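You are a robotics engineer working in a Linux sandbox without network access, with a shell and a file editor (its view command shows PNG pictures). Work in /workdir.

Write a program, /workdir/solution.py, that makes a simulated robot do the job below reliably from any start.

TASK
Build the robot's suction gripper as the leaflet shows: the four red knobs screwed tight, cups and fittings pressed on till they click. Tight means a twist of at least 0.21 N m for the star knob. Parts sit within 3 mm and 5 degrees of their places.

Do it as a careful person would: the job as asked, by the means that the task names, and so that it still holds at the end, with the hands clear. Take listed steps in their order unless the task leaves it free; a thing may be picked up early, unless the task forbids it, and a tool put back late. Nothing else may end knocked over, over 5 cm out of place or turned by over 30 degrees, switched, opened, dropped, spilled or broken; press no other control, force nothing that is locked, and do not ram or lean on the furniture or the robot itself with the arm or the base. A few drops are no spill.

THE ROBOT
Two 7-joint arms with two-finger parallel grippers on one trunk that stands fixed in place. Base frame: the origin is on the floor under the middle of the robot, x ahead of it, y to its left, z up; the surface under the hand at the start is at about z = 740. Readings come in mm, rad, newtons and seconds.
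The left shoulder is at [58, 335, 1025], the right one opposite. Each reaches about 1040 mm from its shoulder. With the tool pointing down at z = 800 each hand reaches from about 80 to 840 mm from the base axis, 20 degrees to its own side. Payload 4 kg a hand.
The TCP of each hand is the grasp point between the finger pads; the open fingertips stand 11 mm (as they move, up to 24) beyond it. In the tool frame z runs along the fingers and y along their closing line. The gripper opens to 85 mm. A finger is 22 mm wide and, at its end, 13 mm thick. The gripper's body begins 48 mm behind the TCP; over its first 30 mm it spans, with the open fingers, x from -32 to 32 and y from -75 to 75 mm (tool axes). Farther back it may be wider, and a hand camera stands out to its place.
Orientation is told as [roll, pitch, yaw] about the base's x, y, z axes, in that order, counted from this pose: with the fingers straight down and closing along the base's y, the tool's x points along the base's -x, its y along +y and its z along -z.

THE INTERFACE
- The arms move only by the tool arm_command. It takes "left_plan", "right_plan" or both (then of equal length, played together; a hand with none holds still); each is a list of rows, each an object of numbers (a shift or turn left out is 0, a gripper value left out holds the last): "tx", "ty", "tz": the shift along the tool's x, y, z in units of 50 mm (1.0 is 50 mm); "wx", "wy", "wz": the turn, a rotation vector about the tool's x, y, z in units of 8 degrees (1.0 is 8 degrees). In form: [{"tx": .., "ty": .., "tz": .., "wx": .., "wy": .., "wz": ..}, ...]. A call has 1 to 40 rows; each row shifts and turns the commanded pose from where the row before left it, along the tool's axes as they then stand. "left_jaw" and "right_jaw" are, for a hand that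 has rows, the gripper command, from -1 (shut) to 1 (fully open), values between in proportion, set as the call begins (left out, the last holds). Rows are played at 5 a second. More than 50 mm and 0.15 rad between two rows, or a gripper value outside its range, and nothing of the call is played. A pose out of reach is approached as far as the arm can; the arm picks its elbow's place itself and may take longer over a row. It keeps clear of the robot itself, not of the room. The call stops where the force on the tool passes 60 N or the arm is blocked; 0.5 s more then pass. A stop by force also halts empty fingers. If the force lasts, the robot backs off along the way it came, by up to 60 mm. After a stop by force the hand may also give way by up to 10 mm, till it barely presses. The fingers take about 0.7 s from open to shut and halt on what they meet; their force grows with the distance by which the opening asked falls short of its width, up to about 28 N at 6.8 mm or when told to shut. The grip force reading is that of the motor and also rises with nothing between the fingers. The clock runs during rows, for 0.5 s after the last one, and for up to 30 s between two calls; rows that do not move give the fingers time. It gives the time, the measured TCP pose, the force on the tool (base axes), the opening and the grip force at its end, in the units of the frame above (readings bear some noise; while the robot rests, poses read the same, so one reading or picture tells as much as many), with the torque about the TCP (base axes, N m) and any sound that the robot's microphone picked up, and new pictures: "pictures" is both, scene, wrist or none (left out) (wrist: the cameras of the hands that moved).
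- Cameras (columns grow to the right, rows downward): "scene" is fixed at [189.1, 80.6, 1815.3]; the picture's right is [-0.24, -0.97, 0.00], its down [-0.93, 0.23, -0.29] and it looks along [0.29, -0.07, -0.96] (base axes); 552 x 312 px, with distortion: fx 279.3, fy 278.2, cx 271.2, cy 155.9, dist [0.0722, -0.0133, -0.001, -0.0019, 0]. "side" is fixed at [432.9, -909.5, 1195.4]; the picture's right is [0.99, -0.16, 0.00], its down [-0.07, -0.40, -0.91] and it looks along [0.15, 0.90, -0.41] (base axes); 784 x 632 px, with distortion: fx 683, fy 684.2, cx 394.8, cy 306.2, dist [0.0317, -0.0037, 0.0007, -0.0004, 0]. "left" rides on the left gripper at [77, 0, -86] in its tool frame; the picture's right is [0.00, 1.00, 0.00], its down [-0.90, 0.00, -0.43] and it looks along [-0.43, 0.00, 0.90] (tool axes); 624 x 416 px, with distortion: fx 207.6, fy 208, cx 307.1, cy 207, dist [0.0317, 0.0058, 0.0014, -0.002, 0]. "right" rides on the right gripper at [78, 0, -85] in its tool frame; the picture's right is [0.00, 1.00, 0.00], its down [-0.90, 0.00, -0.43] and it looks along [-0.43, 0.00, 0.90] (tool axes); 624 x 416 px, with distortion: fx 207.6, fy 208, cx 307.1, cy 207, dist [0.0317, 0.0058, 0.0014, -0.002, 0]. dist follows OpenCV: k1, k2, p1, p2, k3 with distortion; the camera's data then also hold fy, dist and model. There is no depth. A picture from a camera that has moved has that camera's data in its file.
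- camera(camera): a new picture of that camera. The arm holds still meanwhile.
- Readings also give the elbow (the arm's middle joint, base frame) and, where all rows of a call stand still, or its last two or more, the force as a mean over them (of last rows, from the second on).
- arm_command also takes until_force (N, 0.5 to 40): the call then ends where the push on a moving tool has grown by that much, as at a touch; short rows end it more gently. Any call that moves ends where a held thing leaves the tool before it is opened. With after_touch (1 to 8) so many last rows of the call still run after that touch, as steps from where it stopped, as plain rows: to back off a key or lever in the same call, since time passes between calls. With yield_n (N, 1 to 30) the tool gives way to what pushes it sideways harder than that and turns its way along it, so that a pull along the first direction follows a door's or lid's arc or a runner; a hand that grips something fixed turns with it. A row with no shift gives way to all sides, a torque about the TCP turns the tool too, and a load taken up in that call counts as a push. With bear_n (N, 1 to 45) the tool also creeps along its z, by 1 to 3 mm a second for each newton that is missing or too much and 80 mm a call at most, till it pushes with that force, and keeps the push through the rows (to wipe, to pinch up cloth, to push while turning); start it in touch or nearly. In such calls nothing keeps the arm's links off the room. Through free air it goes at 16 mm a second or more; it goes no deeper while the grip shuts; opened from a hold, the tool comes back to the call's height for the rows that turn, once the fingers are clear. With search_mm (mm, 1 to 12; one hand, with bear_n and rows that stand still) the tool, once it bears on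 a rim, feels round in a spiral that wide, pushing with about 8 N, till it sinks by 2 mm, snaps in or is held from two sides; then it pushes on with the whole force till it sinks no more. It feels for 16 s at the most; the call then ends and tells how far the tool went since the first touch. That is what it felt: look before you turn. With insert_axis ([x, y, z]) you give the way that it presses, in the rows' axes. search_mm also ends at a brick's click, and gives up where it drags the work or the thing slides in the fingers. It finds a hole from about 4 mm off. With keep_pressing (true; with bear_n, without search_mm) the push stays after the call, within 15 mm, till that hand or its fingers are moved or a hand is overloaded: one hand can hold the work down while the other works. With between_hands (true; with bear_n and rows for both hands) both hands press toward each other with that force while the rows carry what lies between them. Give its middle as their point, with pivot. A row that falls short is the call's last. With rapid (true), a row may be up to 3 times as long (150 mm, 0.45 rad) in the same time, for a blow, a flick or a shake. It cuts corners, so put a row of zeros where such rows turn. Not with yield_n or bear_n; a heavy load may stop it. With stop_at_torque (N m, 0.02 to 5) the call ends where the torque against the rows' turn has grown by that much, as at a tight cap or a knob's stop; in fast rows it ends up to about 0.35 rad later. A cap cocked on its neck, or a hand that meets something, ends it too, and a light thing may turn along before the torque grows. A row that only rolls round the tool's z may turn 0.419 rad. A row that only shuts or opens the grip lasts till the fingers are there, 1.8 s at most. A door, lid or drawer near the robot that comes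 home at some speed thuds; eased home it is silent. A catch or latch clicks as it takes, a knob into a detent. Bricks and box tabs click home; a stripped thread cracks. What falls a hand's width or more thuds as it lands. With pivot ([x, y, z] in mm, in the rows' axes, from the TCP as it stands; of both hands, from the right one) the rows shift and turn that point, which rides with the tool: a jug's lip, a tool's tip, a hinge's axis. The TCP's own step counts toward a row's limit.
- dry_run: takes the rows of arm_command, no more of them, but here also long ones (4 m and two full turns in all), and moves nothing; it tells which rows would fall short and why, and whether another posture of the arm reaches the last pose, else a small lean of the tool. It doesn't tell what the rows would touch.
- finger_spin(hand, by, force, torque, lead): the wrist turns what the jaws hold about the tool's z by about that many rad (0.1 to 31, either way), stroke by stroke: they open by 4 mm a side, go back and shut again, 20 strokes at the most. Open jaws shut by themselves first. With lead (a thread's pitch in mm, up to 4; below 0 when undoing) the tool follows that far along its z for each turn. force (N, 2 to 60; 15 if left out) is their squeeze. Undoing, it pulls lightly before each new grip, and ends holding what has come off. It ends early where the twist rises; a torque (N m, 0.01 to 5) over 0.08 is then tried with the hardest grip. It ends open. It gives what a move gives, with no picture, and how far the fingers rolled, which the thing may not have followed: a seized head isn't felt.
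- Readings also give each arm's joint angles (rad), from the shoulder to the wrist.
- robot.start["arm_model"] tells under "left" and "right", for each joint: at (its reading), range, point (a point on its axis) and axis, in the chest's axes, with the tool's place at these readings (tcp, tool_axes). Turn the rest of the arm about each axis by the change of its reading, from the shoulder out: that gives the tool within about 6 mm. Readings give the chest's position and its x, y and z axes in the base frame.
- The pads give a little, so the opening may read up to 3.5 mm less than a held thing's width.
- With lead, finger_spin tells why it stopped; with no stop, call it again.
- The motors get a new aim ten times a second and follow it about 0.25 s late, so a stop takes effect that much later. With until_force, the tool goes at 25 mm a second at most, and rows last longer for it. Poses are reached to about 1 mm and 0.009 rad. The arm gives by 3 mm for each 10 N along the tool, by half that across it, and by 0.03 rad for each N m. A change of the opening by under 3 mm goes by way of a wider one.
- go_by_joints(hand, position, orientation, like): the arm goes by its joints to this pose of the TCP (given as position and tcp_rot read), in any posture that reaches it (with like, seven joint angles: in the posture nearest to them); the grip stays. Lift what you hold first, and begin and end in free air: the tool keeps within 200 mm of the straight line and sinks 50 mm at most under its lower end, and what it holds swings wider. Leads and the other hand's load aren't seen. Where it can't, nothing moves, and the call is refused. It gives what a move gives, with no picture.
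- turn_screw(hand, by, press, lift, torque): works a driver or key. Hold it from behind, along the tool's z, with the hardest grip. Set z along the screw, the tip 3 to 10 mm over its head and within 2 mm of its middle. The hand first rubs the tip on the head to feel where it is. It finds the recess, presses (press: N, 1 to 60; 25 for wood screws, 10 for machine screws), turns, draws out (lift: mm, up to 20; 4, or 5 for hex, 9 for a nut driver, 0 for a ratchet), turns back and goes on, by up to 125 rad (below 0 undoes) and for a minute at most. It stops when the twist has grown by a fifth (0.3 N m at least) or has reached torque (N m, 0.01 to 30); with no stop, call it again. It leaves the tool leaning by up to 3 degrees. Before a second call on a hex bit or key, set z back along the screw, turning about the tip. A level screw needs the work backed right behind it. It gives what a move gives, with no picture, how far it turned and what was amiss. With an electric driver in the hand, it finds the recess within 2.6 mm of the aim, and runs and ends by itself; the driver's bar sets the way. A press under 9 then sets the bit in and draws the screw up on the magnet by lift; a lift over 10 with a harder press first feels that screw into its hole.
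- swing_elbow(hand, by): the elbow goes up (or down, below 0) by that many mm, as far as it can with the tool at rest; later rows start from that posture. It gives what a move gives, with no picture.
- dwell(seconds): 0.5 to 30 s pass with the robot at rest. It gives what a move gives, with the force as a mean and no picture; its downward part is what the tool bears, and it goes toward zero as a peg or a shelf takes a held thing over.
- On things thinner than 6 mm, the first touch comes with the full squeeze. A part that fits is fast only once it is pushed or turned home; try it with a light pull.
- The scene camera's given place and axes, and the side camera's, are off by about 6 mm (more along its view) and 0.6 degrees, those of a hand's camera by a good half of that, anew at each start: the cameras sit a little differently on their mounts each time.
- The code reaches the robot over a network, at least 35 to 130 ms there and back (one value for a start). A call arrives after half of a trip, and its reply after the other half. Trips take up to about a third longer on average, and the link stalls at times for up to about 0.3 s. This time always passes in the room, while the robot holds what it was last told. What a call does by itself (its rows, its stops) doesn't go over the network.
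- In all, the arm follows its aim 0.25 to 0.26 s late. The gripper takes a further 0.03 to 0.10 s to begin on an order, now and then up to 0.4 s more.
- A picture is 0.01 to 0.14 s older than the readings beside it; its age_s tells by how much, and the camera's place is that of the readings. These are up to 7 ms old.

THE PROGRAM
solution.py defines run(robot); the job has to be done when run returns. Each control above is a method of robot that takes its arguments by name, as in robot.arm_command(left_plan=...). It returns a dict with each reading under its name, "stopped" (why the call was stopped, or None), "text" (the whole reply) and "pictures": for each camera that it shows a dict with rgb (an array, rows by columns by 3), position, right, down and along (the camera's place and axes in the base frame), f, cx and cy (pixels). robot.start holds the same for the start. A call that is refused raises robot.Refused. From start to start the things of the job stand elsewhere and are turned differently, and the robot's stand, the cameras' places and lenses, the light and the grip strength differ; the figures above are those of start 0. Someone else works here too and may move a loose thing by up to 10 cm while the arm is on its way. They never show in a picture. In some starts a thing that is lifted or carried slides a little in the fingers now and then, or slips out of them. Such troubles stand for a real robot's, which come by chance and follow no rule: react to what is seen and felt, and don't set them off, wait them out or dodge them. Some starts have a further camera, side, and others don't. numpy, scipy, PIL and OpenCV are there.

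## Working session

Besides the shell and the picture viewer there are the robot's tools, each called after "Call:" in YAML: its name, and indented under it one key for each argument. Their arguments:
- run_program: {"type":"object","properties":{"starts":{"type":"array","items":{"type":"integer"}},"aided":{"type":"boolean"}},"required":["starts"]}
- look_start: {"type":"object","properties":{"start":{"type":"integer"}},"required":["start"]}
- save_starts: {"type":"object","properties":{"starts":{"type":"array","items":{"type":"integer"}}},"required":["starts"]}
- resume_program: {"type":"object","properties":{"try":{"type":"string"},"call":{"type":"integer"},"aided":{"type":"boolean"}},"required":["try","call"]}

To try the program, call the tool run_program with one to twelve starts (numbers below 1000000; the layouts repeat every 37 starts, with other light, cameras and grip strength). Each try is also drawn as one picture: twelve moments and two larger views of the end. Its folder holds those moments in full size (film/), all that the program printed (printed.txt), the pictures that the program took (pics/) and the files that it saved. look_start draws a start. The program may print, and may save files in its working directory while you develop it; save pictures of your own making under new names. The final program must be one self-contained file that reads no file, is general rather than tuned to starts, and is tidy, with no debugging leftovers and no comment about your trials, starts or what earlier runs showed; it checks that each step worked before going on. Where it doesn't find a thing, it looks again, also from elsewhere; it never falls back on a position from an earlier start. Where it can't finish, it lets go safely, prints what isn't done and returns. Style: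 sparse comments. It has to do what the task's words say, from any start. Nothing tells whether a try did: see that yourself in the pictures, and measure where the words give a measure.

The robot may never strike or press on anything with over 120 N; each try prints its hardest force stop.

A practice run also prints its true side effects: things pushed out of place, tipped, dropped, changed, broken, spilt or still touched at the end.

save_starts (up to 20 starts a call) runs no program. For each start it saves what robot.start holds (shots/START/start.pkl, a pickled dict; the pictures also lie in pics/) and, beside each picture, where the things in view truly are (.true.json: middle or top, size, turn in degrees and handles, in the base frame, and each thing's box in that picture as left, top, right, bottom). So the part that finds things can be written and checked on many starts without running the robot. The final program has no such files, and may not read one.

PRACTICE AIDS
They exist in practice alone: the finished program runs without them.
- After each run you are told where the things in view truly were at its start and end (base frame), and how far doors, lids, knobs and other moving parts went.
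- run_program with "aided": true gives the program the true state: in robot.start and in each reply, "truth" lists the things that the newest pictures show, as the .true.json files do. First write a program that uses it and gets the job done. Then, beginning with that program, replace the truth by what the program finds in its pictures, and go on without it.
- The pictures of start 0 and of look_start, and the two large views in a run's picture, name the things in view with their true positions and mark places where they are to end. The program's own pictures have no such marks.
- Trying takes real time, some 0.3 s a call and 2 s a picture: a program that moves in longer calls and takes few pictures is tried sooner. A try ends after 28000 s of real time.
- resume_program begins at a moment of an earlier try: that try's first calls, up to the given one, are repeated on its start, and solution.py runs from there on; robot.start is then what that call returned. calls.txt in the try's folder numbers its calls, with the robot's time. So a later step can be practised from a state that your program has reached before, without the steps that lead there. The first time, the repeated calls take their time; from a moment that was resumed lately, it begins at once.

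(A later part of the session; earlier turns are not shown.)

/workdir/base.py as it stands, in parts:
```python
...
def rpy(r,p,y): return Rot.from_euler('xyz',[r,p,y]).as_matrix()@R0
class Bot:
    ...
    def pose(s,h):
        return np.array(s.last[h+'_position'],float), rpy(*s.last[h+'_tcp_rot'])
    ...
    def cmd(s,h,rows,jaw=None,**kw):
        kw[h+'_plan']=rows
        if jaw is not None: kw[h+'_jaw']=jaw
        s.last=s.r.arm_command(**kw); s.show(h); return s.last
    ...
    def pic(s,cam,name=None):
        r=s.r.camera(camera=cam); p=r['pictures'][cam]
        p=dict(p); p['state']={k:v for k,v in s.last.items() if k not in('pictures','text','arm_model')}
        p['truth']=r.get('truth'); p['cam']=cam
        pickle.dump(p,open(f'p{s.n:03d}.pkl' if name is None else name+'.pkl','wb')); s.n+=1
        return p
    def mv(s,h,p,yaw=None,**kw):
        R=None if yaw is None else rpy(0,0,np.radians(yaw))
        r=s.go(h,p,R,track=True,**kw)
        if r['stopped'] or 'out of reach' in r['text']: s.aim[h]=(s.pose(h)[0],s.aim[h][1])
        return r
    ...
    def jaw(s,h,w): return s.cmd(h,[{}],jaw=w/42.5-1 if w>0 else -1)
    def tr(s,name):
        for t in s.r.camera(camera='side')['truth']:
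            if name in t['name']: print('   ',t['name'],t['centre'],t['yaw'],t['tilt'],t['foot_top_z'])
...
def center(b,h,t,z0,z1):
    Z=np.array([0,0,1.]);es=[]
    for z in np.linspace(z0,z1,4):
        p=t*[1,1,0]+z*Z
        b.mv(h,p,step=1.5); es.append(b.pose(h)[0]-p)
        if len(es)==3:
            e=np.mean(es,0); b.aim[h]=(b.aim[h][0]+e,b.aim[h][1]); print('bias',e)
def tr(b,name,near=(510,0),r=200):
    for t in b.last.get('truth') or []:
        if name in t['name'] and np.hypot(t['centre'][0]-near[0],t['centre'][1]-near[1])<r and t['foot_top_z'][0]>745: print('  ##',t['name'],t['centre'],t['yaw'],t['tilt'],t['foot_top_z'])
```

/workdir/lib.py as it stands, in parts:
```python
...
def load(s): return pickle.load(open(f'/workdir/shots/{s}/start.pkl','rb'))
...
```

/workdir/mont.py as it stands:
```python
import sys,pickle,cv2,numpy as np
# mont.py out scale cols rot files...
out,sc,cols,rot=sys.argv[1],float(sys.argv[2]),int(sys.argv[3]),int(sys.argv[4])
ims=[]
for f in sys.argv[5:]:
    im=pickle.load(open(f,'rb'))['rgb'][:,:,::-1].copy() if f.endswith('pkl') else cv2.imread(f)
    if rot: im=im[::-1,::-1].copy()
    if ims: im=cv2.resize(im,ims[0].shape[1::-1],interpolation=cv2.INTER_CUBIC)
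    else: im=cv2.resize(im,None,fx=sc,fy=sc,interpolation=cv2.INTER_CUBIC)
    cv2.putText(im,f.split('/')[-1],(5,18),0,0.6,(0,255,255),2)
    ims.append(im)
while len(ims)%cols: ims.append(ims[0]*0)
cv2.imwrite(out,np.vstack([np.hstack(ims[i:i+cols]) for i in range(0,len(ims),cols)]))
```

Call:
resume_program:
  try: "010_start0"
  call: 57
  aided: true

```text
start 0: the program ran to its end; ended at 287 s after 37 calls; force stops 0; side effects: grip cup1 is still touched; picture: runs/012_start0/film.png
truly, at the start (base frame, mm): gripper boom middle [399.0, 351.0, 755.0], turned 82.0 degrees; gripper boom middle [451.0, 294.0, 755.0], turned -91.0 degrees; gripper boom middle [552.0, 300.0, 755.0], turned -139.0 degrees; gripper boom middle [669.0, 246.0, 755.0], turned -48.0 degrees; star knob middle [459.0, 135.0, 750.0], turned -123.0 degrees; bellows cup middle [510.0, -376.0, 755.0], turned 62.0 degrees; star knob middle [623.0, 20.0, 750.0], turned -128.0 degrees; bellows cup middle [490.0, -166.0, 755.0], turned -5.0 degrees; star knob middle [561.0, 422.0, 750.0], turned -8.0 degrees; bellows cup middle [664.0, -78.0, 755.0], turned -81.0 degrees; star knob middle [639.0, 138.0, 750.0], turned 114.0 degrees; bellows cup middle [586.0, -134.0, 755.0], turned 2.0 degrees; vacuum filter middle [718.0, -283.0, 761.0], turned -155.0 degrees; vacuum ejector middle [405.0, -87.0, 760.0], turned -37.0 degrees; exhaust silencer middle [451.0, -454.0, 759.0], turned 62.0 degrees; panel sensor middle [440.0, -269.0, 763.0], turned -15.0 degrees
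truly, at the end (base frame, mm): gripper boom middle [399.0, 351.0, 755.0], turned 82.0 degrees; gripper boom middle [431.0, 78.0, 815.0], turned 135.0 degrees; gripper boom middle [552.0, 300.0, 755.0], turned -139.0 degrees; gripper boom middle [669.0, 246.0, 755.0], turned -48.0 degrees; star knob middle [459.0, 135.0, 750.0], turned -123.0 degrees; bellows cup middle [510.0, -376.0, 755.0], turned 62.0 degrees; star knob middle [623.0, 20.0, 750.0], turned -128.0 degrees; bellows cup middle [404.0, 106.0, 836.0], turned -50.0 degrees; star knob middle [457.0, 53.0, 826.0], turned 37.0 degrees; bellows cup middle [664.0, -78.0, 755.0], turned -81.0 degrees; star knob middle [639.0, 138.0, 750.0], turned 114.0 degrees; bellows cup middle [586.0, -134.0, 755.0], turned 2.0 degrees; vacuum filter middle [718.0, -283.0, 761.0], turned -155.0 degrees; vacuum ejector middle [405.0, -87.0, 760.0], turned -37.0 degrees; exhaust silencer middle [451.0, -454.0, 759.0], turned 62.0 degrees; panel sensor middle [440.0, -269.0, 763.0], turned -15.0 degrees
ed in row 4 (right hand): the force on the tool changed by as much as was asked; the commanded pose now lies on the row's line, as far along as the tool got
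       err [-0.62  0.52 22.4 ] [ 0.001 -0.001  0.002]
    bellows cup [510.0, -376.0, 755.0] 62.0 0 [740.0, 770.0]
    bellows cup [402.0, 108.0, 846.0] -50.0 1 [831.0, 861.0]
    bellows cup [664.0, -78.0, 755.0] -81.0 0 [740.0, 770.0]
    bellows cup [586.0, -134.0, 755.0] 2.0 0 [740.0, 770.0]
right t 274.7 p [402.3, 108.1, 862.4] r [-0.002, 0.004, -2.353] F [-2.2, -1.5, 4.3] T [-0.03, 0.06, -0.01] w 39.2 g 27.9 stop None
       err [0.4 0.3 2. ] [ 0.004 -0.001  0.003]
right t 276.1 p [403.3, 108.8, 862.3] r [0.0, 0.005, -2.354] F [-0.2, -2.1, 7.3] T [-0.1, 0.05, 0.01] w 39.2 g 28.5 stop None
       err [1.4 1.  3.9] [ 0.004 -0.004  0.002]
right t 277.5 p [403.5, 109.2, 862.2] r [0.0, 0.009, -2.354] F [0.2, -1.3, 8.8] T [-0.09, -0.01, 0.01] w 39.2 g 28.0 stop None
       err [1.6 1.4 5.8] [ 0.006 -0.006  0.002]
right t 278.9 p [404.2, 110.0, 862.1] r [0.0, 0.01, -2.354] F [-0.3, -1.4, 11.7] T [-0.09, -0.04, -0.02] w 39.2 g 27.8 stop None
       err [2.3 2.2 7.7] [ 0.007 -0.007  0.002]
right t 280.3 p [404.3, 110.0, 862.1] r [-0.001, 0.014, -2.353] F [-0.8, 0.3, 12.1] T [-0.06, 0.01, 0.0] w 39.2 g 27.6 stop None
       err [2.4 2.2 9.7] [ 0.011 -0.009  0.003]
right t 281.7 p [404.9, 110.5, 861.8] r [0.001, 0.014, -2.355] F [1.0, -0.3, 15.9] T [-0.14, 0.0, -0.03] w 39.2 g 27.7 stop None
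       err [ 3.   2.7 11.4] [ 0.009 -0.011  0.001]
right t 283.1 p [405.2, 107.5, 853.8] r [0.004, 0.005, -2.355] F [1.7, 0.3, 1.9] T [0.02, 0.14, -0.02] w 39.2 g 28.0 stop None
       err [ 3.3 -0.3  5.4] [ 0.001 -0.006  0.001]
right t 284.5 p [404.1, 106.3, 851.8] r [0.003, 0.007, -2.354] F [-0.8, -4.0, 9.3] T [-0.05, -0.12, 0.02] w 39.2 g 27.3 stop None
    | heard: snap
       err [ 2.2 -1.5  5.4] [ 0.003 -0.007  0.002]
right t 285.9 p [403.9, 106.2, 851.8] r [0.003, 0.007, -2.354] F [-0.7, -5.3, 12.8] T [-0.09, -0.08, 0.06] w 39.2 g 27.8 stop None
       err [ 2.  -1.6  7.4] [ 0.003 -0.007  0.002]
right t 287.3 p [403.9, 106.2, 851.8] r [0.003, 0.009, -2.354] F [-1.5, -7.1, 17.1] T [-0.08, -0.08, 0.03] w 39.2 g 28.2 stop None
       err [ 2.  -1.6  9.4] [ 0.004 -0.008  0.002]
    bellows cup [510.0, -376.0, 755.0] 62.0 0 [740.0, 770.0]
    bellows cup [404.0, 106.0, 836.0] -50.0 0 [821.0, 851.0]
    bellows cup [664.0, -78.0, 755.0] -81.0 0 [740.0, 770.0]
    bellows cup [586.0, -134.0, 755.0] 2.0 0 [740.0, 770.0]
```

```bash
cd /workdir; R=runs/012_start0; python3 mont.py v/a.png 1.2 3 0 $R/p00[0-7].pkl; head -c 5000 $R/printed.txt
```

```text
left t 248.0 p [457.4, 52.2, 950.1] r [-0.002, -0.003, 1.047] F [-0.3, 0.7, 1.6] T [0.0, 0.09, -0.01] w 41.6 g 0.1 stop None
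       err [0.2 0.4 1.1] [ 0.002 -0.003 -0.   ]
left t 250.3 p [451.1, 402.0, 1002.5] r [0.0, -0.002, 1.049] F [0.7, 0.2, -0.3] T [-0.01, -0.03, 0.02] w 41.6 g 0.0 stop None
       err [1.1 2.  2.5] [ 0.002 -0.001  0.002]
right t 253.5 p [489.4, -167.4, 898.7] r [-0.005, -0.002, -1.571] F [0.6, 0.2, -1.5] T [0.02, -0.01, 0.01] w 64.4 g 0.0 stop None
       err [-0.6 -1.4 -1.3] [-0.002  0.005 -0.   ]
right t 255.1 p [490.3, -164.9, 810.4] r [-0.004, 0.002, -1.568] F [0.4, 0.0, -0.1] T [-0.01, 0.04, 0.05] w 64.4 g 0.2 stop None
       err [0.3 1.1 0.4] [0.002 0.004 0.003]
right t 256.6 p [490.5, -166.7, 789.1] r [-0.005, 0.0, -1.569] F [0.7, 0.3, 0.5] T [0.0, 0.0, 0.02] w 63.8 g 0.0 stop None
       err [ 0.5 -0.7 -0.9] [-0.     0.005  0.002]
right t 258.0 p [489.5, -166.1, 771.3] r [-0.003, 0.001, -1.567] F [-0.5, 0.3, -0.1] T [0.03, -0.02, 0.01] w 64.4 g 0.0 stop None
       err [-0.5 -0.1  0.3] [0.001 0.003 0.004]
right t 259.7 p [489.8, -165.8, 771.6] r [0.0, 0.002, -1.567] F [-1.4, 0.3, 2.4] T [-0.01, 0.01, -0.02] w 39.2 g 27.4 stop None
    bellows cup [510.0, -376.0, 755.0] 62.0 0 [740.0, 770.0]
    bellows cup [490.0, -166.0, 755.0] -5.0 1 [740.0, 770.0]
    bellows cup [664.0, -78.0, 755.0] -81.0 0 [740.0, 770.0]
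    bellows cup [586.0, -134.0, 755.0] 2.0 0 [740.0, 770.0]
right t 262.1 p [488.2, -168.0, 901.0] r [-0.002, 0.002, -1.567] F [-0.8, -0.2, -0.2] T [-0.03, 0.0, 0.0] w 39.2 g 27.7 stop None
       err [-1.8 -2.   1. ] [0.002 0.002 0.004]
    bellows cup [510.0, -376.0, 755.0] 62.0 0 [740.0, 770.0]
    bellows cup [488.0, -168.0, 884.0] -5.0 1 [869.0, 899.0]
    bellows cup [664.0, -78.0, 755.0] -81.0 0 [740.0, 770.0]
    bellows cup [586.0, -134.0, 755.0] 2.0 0 [740.0, 770.0]
right t 265.1 p [404.9, 104.4, 901.7] r [-0.002, 0.004, -2.353] F [-0.5, 0.0, 0.0] T [0.01, 0.01, 0.03] w 39.2 g 27.6 stop None
       err [ 2.38 -2.88  1.7 ] [ 0.004 -0.001  0.003]
right t 267.2 p [403.5, 107.5, 880.6] r [-0.002, 0.004, -2.353] F [-0.1, 0.3, -0.3] T [-0.01, 0.02, -0.01] w 39.2 g 28.0 stop None
       err [0.98 0.22 0.6 ] [ 0.004 -0.001  0.003]
right t 268.5 p [403.0, 107.1, 876.2] r [-0.002, 0.004, -2.353] F [0.4, 0.5, -0.8] T [0.01, -0.03, 0.01] w 39.2 g 28.1 stop None
       err [ 0.48 -0.18  0.2 ] [ 0.004 -0.001  0.003]
right t 269.5 p [402.9, 107.1, 873.9] r [-0.002, 0.004, -2.353] F [0.9, -0.2, 0.4] T [-0.01, 0.0, -0.01] w 39.2 g 27.7 stop None
       err [ 0.38 -0.18  0.9 ] [ 0.004 -0.001  0.003]
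right t 270.5 p [402.9, 106.2, 870.4] r [-0.002, 0.004, -2.354] F [-0.1, -0.5, -1.0] T [0.0, 0.01, -0.01] w 39.2 g 27.7 stop None
       err [ 0.38 -1.08  0.4 ] [ 0.004 -0.001  0.002]
bias [ 0.414 -0.48   0.5  ]
right t 271.6 p [401.7, 107.6, 866.4] r [0.0, 0.004, -2.353] F [-0.8, -0.6, 0.2] T [-0.01, 0.01, -0.01] w 39.2 g 27.9 stop None
       err [-0.82  0.32 -0.6 ] [ 0.003 -0.003  0.003]
right t 273.2 p [401.9, 107.8, 862.4] r [0.0, 0.002, -2.354] F [-0.5, 0.1, 0.3] T [0.0, 0.02, -0.01] w 39.2 g 27.7 stop stopped in row 4 (right hand): the force on the tool changed by as much as was asked; the commanded pose now lies on the row's line, as far along as the tool got
    | stopped in row 4 (right hand): the force on the tool changed by as much as was asked; the commanded pose now lies on the row's line, as far along as the tool got
       err [-0.62  0.52 22.4 ] [ 0.001 -0.001  0.002]
    bellows cup [510.0, -376.0, 755.0] 62.0 0 [740.0, 770.0]
    bellows cup [402.0, 108.0, 846.0] -50.0 1 [831.0, 861.0]
    bellows cup [664.0, -78.0, 755.0] -81.0 0 [740.0, 770.0]
    bellows cup [586.0, -134.0, 755.0] 2.0 0 [740.0, 770.0]
right t 274.7 p [402.3, 108.1, 862.4] r [-0.002, 0.004, -2.353] F [-2.2, -1.5, 4.3] T [-0.03, 0.06, -0.01] w 39.2 g 27.9 stop None
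       err [0.4 0.3 2. ] [ 0.004 -0.001  0.003]
right t 276.1 p [403.3, 108.8, 862.3] r [0.0, 0.005, -2.354] F [-0.2, -2.1, 7.3] T [-0.1, 0.05, 0.01] w 39.2 g 28.5 stop None
       err [1.4 1.  3.9] [ 0.004 -0.004  0.002]
right t 277.5 p [403.5, 109.2, 862.2] r [0.0, 0.009, -2.354] F [0.2, -1.3, 8.8] T [-0.09, -0.01, 0.01] w 39.2 g 28.0 stop None
       err [1.6 1.4 5.8] [ 0.006 -0.006  0.002]
right t 278.9 p [404.2, 110.0, 862.1] r [0.0, 0.01, -2.354] F [-0.3, -1.4, 11.7] T [-0.09, -0.04, -0.02] w 39.2 g 27.8 stop None
       err [2.3 2.2 7.7] [ 0.007 -0.007  0.002]
right t 280.3 p [404.3, 110.0, 862.1] r [-0.001, 0.014, -2.353] F [-0.8, 0.3, 12.1] T [-0.06, 0.01, 0.0] w 39.2 g 27.6 stop None
       err [2.4 2.2 9.7] [ 0.011 -0.009  0.003]
right t 281.7 p [404.9, 110.5, 861.8] r [0.001, 0.014, -2.355] F [1.0, -0.3, 15.9] T [-0.14, 0.0, -0.03] w 39.2 g 27.7 stop None
       err [ 3.   2.7 11.4] [ 0.009 -0.011  0.001]
right t 283.1 p [405.2, 107.5, 853.8] r [0.004, 0.005, -2.355] F [1.7, 0.3, 1.9] T [0.02, 0.14, -0.02] w 39.2 g 28.0 stop None
       err [ 3.3 -0.3  5.4] [ 0.001 -0.006  0.001]
right t 284.5 p [404.1, 106.3, 851.8] r [0.
```

View /workdir/v/a.png

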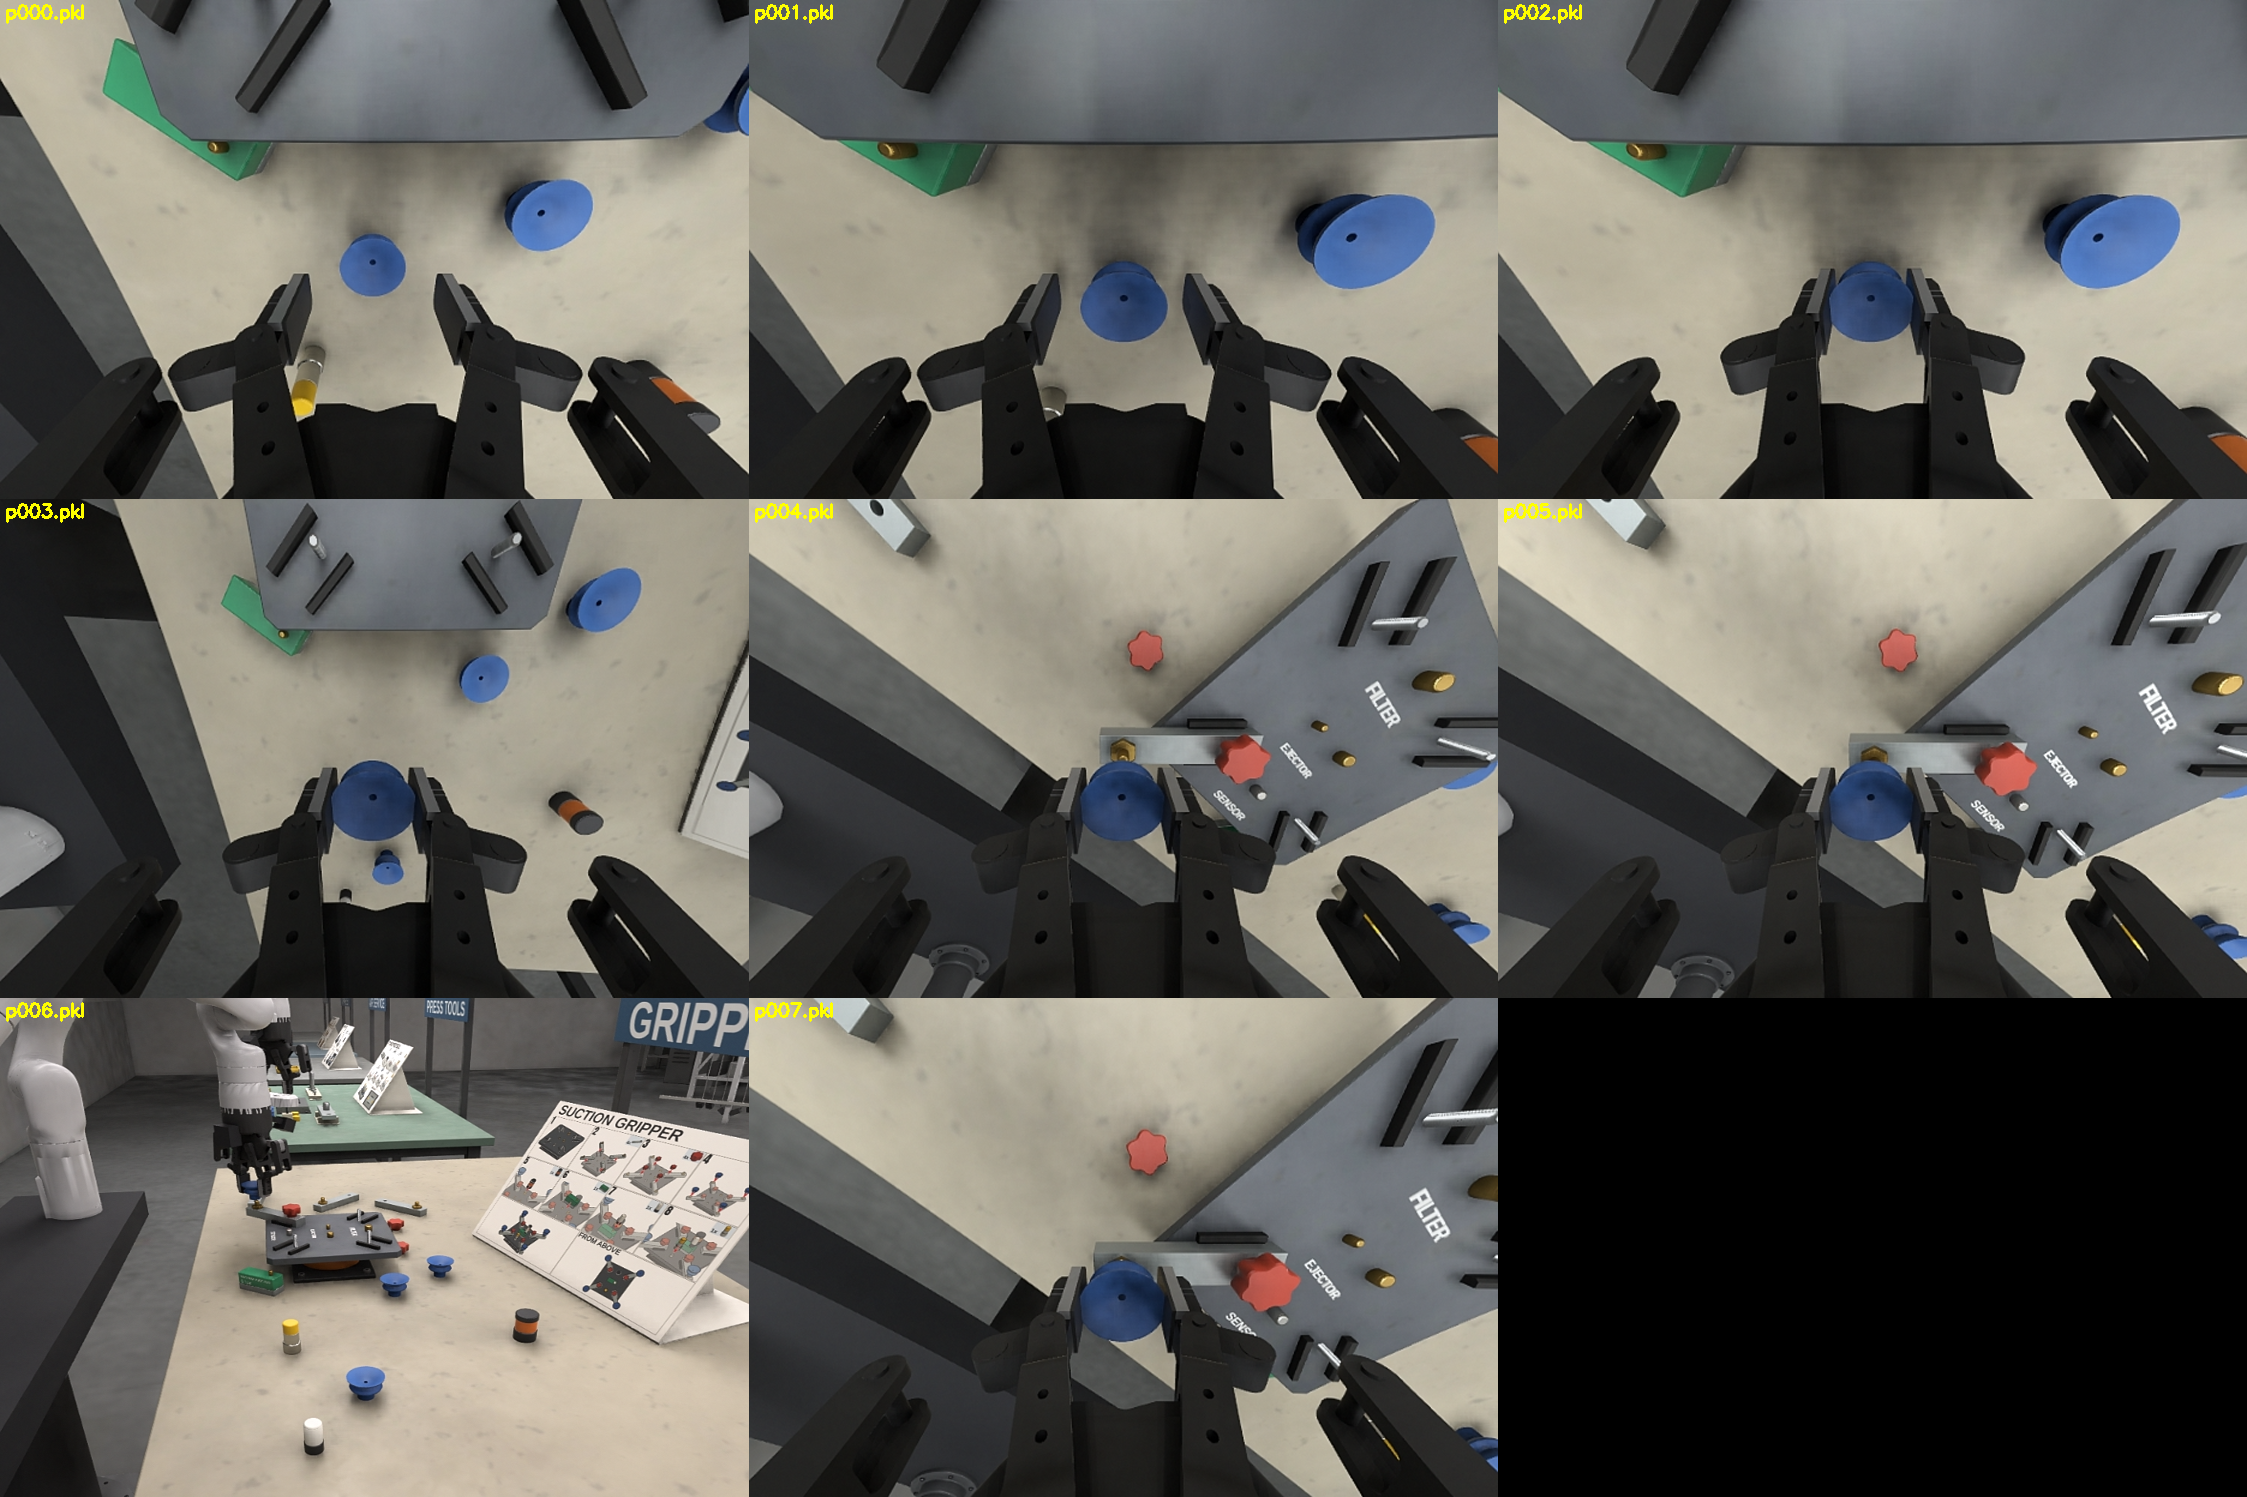

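```bash
cd /workdir; cat base.py > solution.py; cat >> solution.py <<'EOF'
def run(robot):
    b=Bot(robot); H=np.array([510.,-.2,0]); Z=np.array([0,0,1.])
    h='right'
    b.jaw(h,60); b.aim[h]=(b.pose(h)[0],rpy(0,0,np.radians(-135)))
    b.mv(h,b.aim[h][0]+80*Z,step=20); b.tr('cup')
    for name,c,zg,y0,t,y1,top,w in [('filter',(718,-283),783,-90,(60,0),-90,812,50),('ejector',(405,-87),780,-37-180,(0,0),-270,809,45),('silencer',(451,-454),779,-90,(0,-18),-180,841,42),('sensor',(440,-269),788,-90,(-60,0),-180,810,42)]:
        print('=====',name)
        c=np.array([*c,0.]);t=H+[*t,0]
        if name=='ejector':
            b.mv(h,c+930*Z,-130)
        b.mv(h,c+930*Z,y0,jaw=w/42.5-1); b.mv(h,c+830*Z,step=20); b.pic(h)
        r=b.mv(h,c+zg*Z,step=5,until_force=6)
        b.jaw(h,0); b.pic(h); b.tr(name)
        b.mv(h,c+930*Z,step=20); b.pic(h); b.tr(name)
        zc=top+zg-740
        b.mv(h,t+930*Z,y1); b.mv(h,t+(zc+17)*Z,step=8)
        center(b,h,t,zc+14,zc+5); b.pic(h); b.tr(name)
        b.mv(h,t+(zc-20)*Z,step=2,until_force=3); b.tr(name)
        b.cmd(h,[{}]*5,bear_n=20,search_mm=4); b.tr(name); b.pic(h)
        b.aim[h]=(b.pose(h)[0],b.aim[h][1])
        b.jaw(h,w); b.mv(h,b.pose(h)[0]*[1,1,0]+930*Z,step=15); b.tr(name)
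    b.pic('side')
EOF
```

```text
(no output)
```

Call:
resume_program:
  try: "012_start0"
  call: 92
  aided: true

```text
start 0: the program crashed; ended at 378 s after 68 calls; force stops 0; side effects: grip silencer is still touched; picture: runs/013_start0/film.png
truly, at the start (base frame, mm): gripper boom middle [399.0, 351.0, 755.0], turned 82.0 degrees; gripper boom middle [451.0, 294.0, 755.0], turned -91.0 degrees; gripper boom middle [552.0, 300.0, 755.0], turned -139.0 degrees; gripper boom middle [669.0, 246.0, 755.0], turned -48.0 degrees; star knob middle [459.0, 135.0, 750.0], turned -123.0 degrees; bellows cup middle [510.0, -376.0, 755.0], turned 62.0 degrees; star knob middle [623.0, 20.0, 750.0], turned -128.0 degrees; bellows cup middle [490.0, -166.0, 755.0], turned -5.0 degrees; star knob middle [561.0, 422.0, 750.0], turned -8.0 degrees; bellows cup middle [664.0, -78.0, 755.0], turned -81.0 degrees; star knob middle [639.0, 138.0, 750.0], turned 114.0 degrees; bellows cup middle [586.0, -134.0, 755.0], turned 2.0 degrees; vacuum filter middle [718.0, -283.0, 761.0], turned -155.0 degrees; vacuum ejector middle [405.0, -87.0, 760.0], turned -37.0 degrees; exhaust silencer middle [451.0, -454.0, 759.0], turned 62.0 degrees; panel sensor middle [440.0, -269.0, 763.0], turned -15.0 degrees
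truly, at the end (base frame, mm): gripper boom middle [399.0, 351.0, 755.0], turned 82.0 degrees; gripper boom middle [431.0, 78.0, 815.0], turned 135.0 degrees; gripper boom middle [552.0, 300.0, 755.0], turned -139.0 degrees; gripper boom middle [669.0, 246.0, 755.0], turned -48.0 degrees; star knob middle [459.0, 135.0, 750.0], turned -123.0 degrees; bellows cup middle [510.0, -376.0, 755.0], turned 62.0 degrees; star knob middle [623.0, 20.0, 750.0], turned -128.0 degrees; bellows cup middle [403.0, 106.0, 836.0], turned -50.0 degrees; star knob middle [457.0, 53.0, 826.0], turned 37.0 degrees; bellows cup middle [664.0, -78.0, 755.0], turned -81.0 degrees; star knob middle [639.0, 138.0, 750.0], turned 114.0 degrees; bellows cup middle [586.0, -134.0, 755.0], turned 2.0 degrees; vacuum filter middle [744.0, 42.0, 754.0], turned -75.0 degrees; vacuum ejector middle [405.0, -87.0, 760.0], turned -37.0 degrees; exhaust silencer middle [447.0, -451.0, 910.0], turned 62.0 degrees; panel sensor middle [440.0, -269.0, 763.0], turned -15.0 degrees
   err [-5.  -5.4 -7.3] [-0.005 -0.003  0.002]
    vacuum ejector [405.0, -87.0, 760.0] -37.0 0 [740.0, 781.0]
===== silencer
right t 368.7 p [449.6, -448.2, 920.5] r [0.0, -0.002, -1.475] F [-0.4, 0.4, 0.4] T [0.0, 0.02, 0.0] w 42.1 g 0.1 stop None
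    | right hand out of reach, approached as far as the arm can: row 25 (row 25: joint 6, 7 at its end (1 is at the shoulder); short by 13.0 mm and 0.105 rad)
       err [-1.4  5.8 -9.5] [-0.002 -0.     0.096]
right t 370.3 p [449.1, -452.0, 831.7] r [-0.002, 0.0, -1.475] F [0.4, 0.1, 0.0] T [0.01, -0.04, 0.0] w 42.1 g 0.1 stop None
       err [-1.9  2.   1.7] [-0.     0.002  0.096]
right t 373.1 p [448.1, -453.6, 780.9] r [-0.002, 0.0, -1.475] F [-0.7, 0.2, 0.1] T [-0.03, -0.03, 0.0] w 42.1 g 0.1 stop None
       err [-2.9  0.4  1.9] [-0.     0.002  0.096]
right t 374.3 p [448.2, -453.4, 781.2] r [-0.002, 0.0, -1.475] F [-0.3, -0.2, 0.5] T [-0.03, -0.01, 0.01] w 16.6 g 28.0 stop None
    exhaust silencer [448.0, -454.0, 759.0] 62.0 1 [740.0, 778.0]
right t 376.7 p [447.6, -453.6, 933.5] r [-0.002, -0.002, -1.475] F [-0.3, 0.0, 0.0] T [0.01, -0.03, -0.03] w 16.6 g 27.5 stop None
       err [-3.4  0.4  3.5] [-0.002  0.002  0.096]
    exhaust silencer [448.0, -455.0, 911.0] 62.0 1 [892.0, 930.0]
right t 377.7 p [447.5, -450.5, 932.5] r [-0.002, 0.0, -1.475] F [0.3, -0.3, -0.8] T [0.0, 0.0, 0.01] w 16.6 g 27.6 stop None
    | right hand out of reach, approached as far as the arm can: row 1 (row 1: joint 6, 7 at its end (1 is at the shoulder); short by 31.0 mm and 0.122 rad)
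       err [ -62.5 -432.3    2.5] [0.002 0.002 1.667]
Traceback (most recent call last):
  File "solution.py", line 85, in run
    b.mv(h,t+930*Z,y1); b.mv(h,t+(zc+17)*Z,step=8)
                        ~~~~^^^^^^^^^^^^^^^^^^^^^^
  File "solution.py", line 47, in mv
    r=s.go(h,p,R,track=True,**kw)
  File "solution.py", line 35, in go
    r=s.cmd(h,rows,jaw,**kw)
  File "solution.py", line 25, in cmd
    s.last=s.r.arm_command(**kw); s.show(h); return s.last
           ~~~~~~~~~~~~~~~^^^^^^
Refused: the rows must be a list of 1 to 40 entries
```

```bash
cd /workdir; R=runs/013_start0; cut -c1-330 $R/printed.txt | grep -v "err \[" | head -90
```

```text
right t 287.1 p [403.5, 105.8, 851.7] r [0.003, 0.005, -2.353] F [0.4, -0.3, 0.2] T [0.03, 0.01, -0.01] w 60.3 g 0.1 stop None
right t 288.5 p [402.1, 106.5, 923.6] r [-0.003, 0.002, -2.353] F [-0.4, -0.3, 0.6] T [0.0, -0.03, 0.03] w 60.3 g 0.0 stop None
    bellows cup [510.0, -376.0, 755.0] 62.0 0 [740.0, 770.0]
    bellows cup [403.0, 106.0, 836.0] -50.0 0 [821.0, 851.0]
    bellows cup [664.0, -78.0, 755.0] -81.0 0 [740.0, 770.0]
    bellows cup [586.0, -134.0, 755.0] 2.0 0 [740.0, 770.0]
===== filter
right t 291.7 p [721.1, -279.6, 921.3] r [-0.002, 0.0, -1.573] F [1.1, 0.5, -0.2] T [-0.04, 0.01, 0.03] w 50.2 g 0.0 stop None
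right t 293.3 p [716.6, -279.9, 822.6] r [-0.002, 0.0, -1.573] F [0.8, 0.0, 0.7] T [-0.01, 0.02, 0.01] w 50.2 g 0.1 stop None
right t 295.9 p [716.8, -281.5, 774.5] r [-0.004, 0.0, -1.573] F [-0.4, 0.0, -0.2] T [0.04, 0.01, 0.0] w 50.2 g 0.0 stop None
right t 297.1 p [716.9, -281.4, 774.9] r [-0.004, 0.0, -1.573] F [-0.3, -0.5, -0.1] T [-0.02, 0.02, -0.04] w 27.9 g 27.8 stop None
    vacuum filter [717.0, -283.0, 761.0] -155.0 0 [740.0, 782.0]
right t 299.5 p [715.9, -281.3, 923.2] r [-0.004, 0.0, -1.573] F [0.2, -0.5, -0.6] T [-0.01, -0.01, 0.0] w 27.9 g 28.4 stop None
    vacuum filter [716.0, -283.0, 910.0] -155.0 0 [889.0, 931.0]
right t 301.9 p [567.2, 4.4, 919.3] r [-0.002, -0.004, -1.573] F [0.3, 0.2, -0.1] T [0.07, 0.0, 0.04] w 27.9 g 28.4 stop None
right t 304.1 p [567.7, 2.3, 862.4] r [-0.004, 0.0, -1.573] F [-0.6, 0.1, -0.3] T [0.0, 0.0, 0.03] w 27.9 g 27.8 stop None
right t 305.1 p [567.8, 2.4, 861.4] r [-0.004, 0.0, -1.573] F [-0.1, 0.3, -0.4] T [-0.01, 0.02, -0.01] w 27.9 g 28.2 stop None
right t 306.1 p [569.1, 1.8, 857.4] r [-0.004, 0.0, -1.573] F [0.1, 0.4, -1.1] T [0.0, 0.03, 0.02] w 27.9 g 28.0 stop None
right t 307.1 p [568.3, 2.1, 854.8] r [-0.004, -0.002, -1.571] F [0.0, -0.4, 0.0] T [0.01, -0.01, 0.03] w 27.9 g 28.3 stop None
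bias [-1.6    2.3   -8.133]
right t 308.4 p [570.0, -0.4, 861.6] r [-0.002, 0.0, -1.573] F [0.3, -0.1, -0.6] T [0.07, 0.02, 0.0] w 27.9 g 27.7 stop None
    vacuum filter [570.0, -2.0, 848.0] -155.0 0 [827.0, 869.0]
right t 312.0 p [569.7, 0.4, 837.8] r [0.0, 0.007, -1.571] F [1.2, 3.0, -1.4] T [0.1, -0.02, -0.01] w 27.9 g 28.2 stop stopped in row 13 (right hand): the force on the tool changed by as much as was asked; the commanded pose now lies on the row's line, as far along as the tool got
    | stopped in row 13 (right hand): the force on the tool changed by as much as was asked; the commanded pose now lies on the row's line, as far along as the tool got
    vacuum filter [570.0, -1.0, 824.0] -154.0 0 [803.0, 845.0]
right t 314.5 p [569.9, 1.1, 834.7] r [0.0, -0.003, -1.571] F [0.6, 1.3, 0.5] T [0.0, 0.04, -0.03] w 27.9 g 27.8 stop stopped in row 5 (right hand): it sank and bears again, or is held from two sides; the commanded pose is now the measured one
    | the right tool went since the first touch: [0.2, 0.7, -0.8]
    | heard: snap
    | stopped in row 5 (right hand): it sank and bears again, or is held from two sides; the commanded pose is now the measured one
    vacuum filter [570.0, 0.0, 821.0] -154.0 0 [800.0, 842.0]
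right t 315.9 p [569.9, 1.1, 834.5] r [-0.002, -0.003, -1.571] F [-0.2, 0.3, -0.1] T [-0.03, 0.04, 0.01] w 51.1 g 0.1 stop None
right t 318.1 p [571.1, 1.8, 927.8] r [0.0, -0.002, -1.569] F [0.7, 0.5, 1.4] T [0.0, -0.04, -0.01] w 51.1 g 0.1 stop None
    vacuum filter [570.0, 0.0, 821.0] -154.0 0 [800.0, 842.0]
===== ejector
right t 320.1 p [403.5, -85.4, 928.6] r [-0.002, 0.002, -2.269] F [0.0, 0.3, -0.1] T [-0.02, 0.03, 0.02] w 51.1 g 0.0 stop None
right t 323.2 p [405.8, -86.5, 929.9] r [0.005, 0.0, 2.494] F [-0.4, -0.7, 0.0] T [-0.02, -0.02, 0.01] w 44.9 g 0.0 stop None
right t 324.8 p [403.9, -87.9, 831.7] r [0.007, 0.0, 2.496] F [-0.3, 0.2, 0.4] T [0.0, -0.01, -0.05] w 44.9 g 0.1 stop None
right t 326.0 p [404.0, -87.6, 828.0] r [0.006, 0.0, 2.498] F [-1.4, -0.3, 1.5] T [0.02, 0.03, 0.02] w 44.5 g 0.1 stop stopped in row 3 (right hand): the force on the tool changed by as much as was asked; the commanded pose now lies on the row's line, as far along as the tool got
    | stopped in row 3 (right hand): the force on the tool changed by as much as was asked; the commanded pose now lies on the row's line, as far along as the tool got
right t 327.2 p [404.4, -87.4, 828.2] r [0.006, 0.0, 2.498] F [-0.3, -0.1, 0.5] T [-0.01, 0.03, -0.01] w 0.0 g 21.1 stop None
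    vacuum ejector [405.0, -87.0, 760.0] -37.0 0 [740.0, 781.0]
right t 329.2 p [406.3, -86.3, 929.4] r [0.004, 0.002, 2.498] F [-0.3, 0.7, -0.4] T [0.01, 0.01, 0.01] w 0.0 g 21.2 stop None
    vacuum ejector [405.0, -87.0, 760.0] -37.0 0 [740.0, 781.0]
right t 331.6 p [510.9, 0.3, 927.5] r [0.003, 0.005, 1.572] F [-0.5, 0.7, 0.0] T [0.03, -0.01, 0.03] w 0.0 g 21.2 stop None
right t 333.8 p [511.4, 1.8, 864.4] r [0.004, 0.003, 1.576] F [-0.9, 0.2, 0.9] T [0.01, -0.01, 0.0] w 0.0 g 21.5 stop None
right t 334.8 p [510.6, 2.1, 861.7] r [0.004, 0.003, 1.576] F [-0.5, 0.5, 0.2] T [0.02, 0.04, 0.01] w 0.0 g 20.8 stop None
right t 335.8 p [510.3, 1.5, 857.2] r [0.004, 0.003, 1.576] F [-0.4, -0.4, -0.1] T [0.0, -0.01, -0.04] w 0.0 g 20.9 stop None
right t 336.8 p [510.4, 1.4, 853.9] r [0.004, 0.003, 1.576] F [-0.1, -0.4, 0.1] T [-0.03, 0.01, 0.02] w 0.0 g 21.4 stop None
bias [ 0.433  1.867 -2.4  ]
right t 337.8 p [510.1, -1.0, 854.5] r [0.004, 0.002, 1.576] F [0.6, -0.1, 0.5] T [-0.03, 0.01, 0.02] w 0.0 g 20.9 stop None
    vacuum ejector [405.0, -87.0, 760.0] -37.0 0 [740.0, 781.0]
right t 341.2 p [512.1, -0.8, 830.1] r [0.004, 0.003, 1.576] F [-0.1, -0.1, 0.1] T [0.01, 0.01, 0.05] w 0.0 g 21.1 stop None
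    vacuum ejector [405.0, -87.0, 760.0] -37.0 0 [740.0, 781.0]
right t 358.9 p [517.0, -2.4, 824.0] r [-0.014, -0.009, 1.573] F [6.2, 7.6, 7.1] T [0.04, -0.07, 0.01] w 0.0 g 21.3 stop None
    | the right tool went since the first touch: [4.5, -1.7, 0.1]
    vacuum ejector [405.0, -87.0, 760.0] -37.0 0 [740.0, 781.0]
right t 360.7 p [517.3, -2.6, 823.7] r [-0.016, -0.01, 1.573] F [0.2, 0.2, 0.4] T [0.01, 0.02, -0.01] w 45.4 g 0.1 stop None
    | heard: pop
right t 362.9 p [512.3, -8.0, 922.7] r [-0.003, 0.005, 1.573] F [0.2, -0.1, 0.2] T [0.01, 0.01, -0.02] w 45.4 g 0.0 stop None
    vacuum ejector [405.0, -87.0, 760.0] -37.0 0 [740.0, 781.0]
===== silencer
right t 368.7 p [449.6, -448.2, 920.5] r [0.0, -0.002, -1.475] F [-0.4, 0.4, 0.4] T [0.0, 0.02, 0.0] w 42.1 g 0.1 stop None
    | right hand out of reach, approached as far as the arm can: row 25 (row 25: joint 6, 7 at its end (1 is at the shoulder); short by 13.0 mm and 0.105 rad)
right t 370.3 p [449.1, -452.0, 831.7] r [-0.002, 0.0, -1.475] F [0.4, 0.1, 0.0] T [0.01, -0.04, 0.0] w 42.1 g 0.1 stop None
right t 373.1 p [448.1, -453.6, 780.9] r [-0.002, 0.0, -1.475] F [-0.7, 0.2, 0.1] T [-0.03, -0.03, 0.0] w 42.1 g 0.1 stop None
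right t 374.3 p [448.2, -453.4, 781.2] r [-0.002, 0.0, -1.475] F [-0.3, -0.2, 0.5] T [-0.03, -0.01, 0.01] w 16.6 g 28.0 stop None
    exhaust silencer [448.0, -454.0, 759.0] 62.0 1 [740.0, 778.0]
right t 376.7 p [447.6, -453.6, 933.5] r [-0.002, -0.002, -1.475] F [-0.3, 0.0, 0.0] T [0.01, -0.03, -0.03] w 16.6 g 27.5 stop None
    exhaust silencer [448.0, -455.0, 911.0] 62.0 1 [892.0, 930.0]
right t 377.7 p [447.5, -450.5, 932.5] r [-0.002, 0.0, -1.475] F [0.3, -0.3, -0.8] T [0.0, 0.0, 0.01] w 16.6 g 27.6 stop None
    | right hand out of reach, approached as far as the arm can: row 1 (row 1: joint 6, 7 at its end (1 is at the shoulder); short by 31.0 mm and 0.122 rad)
Traceback (most recent call last):
  File "solution.py", line 85, in run
    b.mv(h,t+930*Z,y1); b.mv(h,t+(zc+17)*Z,step=8)
                        ~~~~^^^^^^^^^^^^^^^^^^^^^^
  File "solution.py", line 47, in mv
    r=s.go(h,p,R,track=True,**kw)
  File "solution.py", line 35, in go
    r=s.cmd(h,rows,jaw,**kw)
  File "solution.py", line 25, in cmd
    s.last=s.r.arm_command(**kw); s.show(h); return s.last
           ~~~~~~~~~~~~~~~^^^^^^
```

```bash
cd /workdir; python3 mont.py v/a.png 0.5 7 1 $(for s in $(seq 0 34); do ls shots/$s/pics/*_left.png; done); python3 -c "
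from lib import *
d=load(0)
import pprint; pprint.pprint(d['arm_model']['right']); print([k for k in d]); print(d['pictures']['left'].keys())"
```

```text
{'at': [-0.03299, 0.32603, -0.69098, 1.40726, 0.20647, 1.48144, 2.49111],
 'axis': [[0.0, 0.0, 1.0],
          [0.0329, 0.9995, 0.0],
          [-0.32, 0.0105, -0.9473],
          [-0.578, 0.7901, 0.2041],
          [-0.7927, -0.603, 0.0892],
          [-0.6054, 0.7959, -0.0001],
          [-0.0001, 0.0001, 1.0]],
 'point': [[60.0, -330.0, -128.4],
           [59.8, -335.4, 0.0],
           [126.9, -344.0, 199.3],
           [190.6, -341.1, 399.9],
           [352.1, -210.4, 382.6],
           [436.0, -146.4, 373.2],
           [435.9, -146.3, 205.7]],
 'range': [[-3.05433, 3.05433],
           [-2.19911, 2.19911],
           [-3.05433, 3.05433],
           [0.03491, 2.53073],
           [-3.05433, 3.05433],
           [-2.04204, 2.04204],
           [-3.05433, 3.05433]],
 'slides': [False, False, False, False, False, False, False],
 'tcp': [435.9, -146.3, 63.7],
 'tool_axes': [[-1.0, 0.0002, -0.0001],
               [0.0002, 1.0, -0.0001],
               [0.0001, -0.0001, -1.0]]}
['stopped', 'text', 'time', 'left_position', 'left_tcp_rot', 'left_contact_force', 'left_torque', 'left_grip_width', 'left_grasp_force', 'left_joint angles', 'left_elbow', 'right_position', 'right_tcp_rot', 'right_contact_force', 'right_torque', 'right_grip_width', 'right_grasp_force', 'right_joint angles', 'right_elbow', 'chest position', 'chest axes', 'pictures', 'arm_model']
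dict_keys(['position', 'right', 'down', 'along', 'f', 'cx', 'cy', 'fy', 'dist', 'model', 'age_s', 'rgb'])
```

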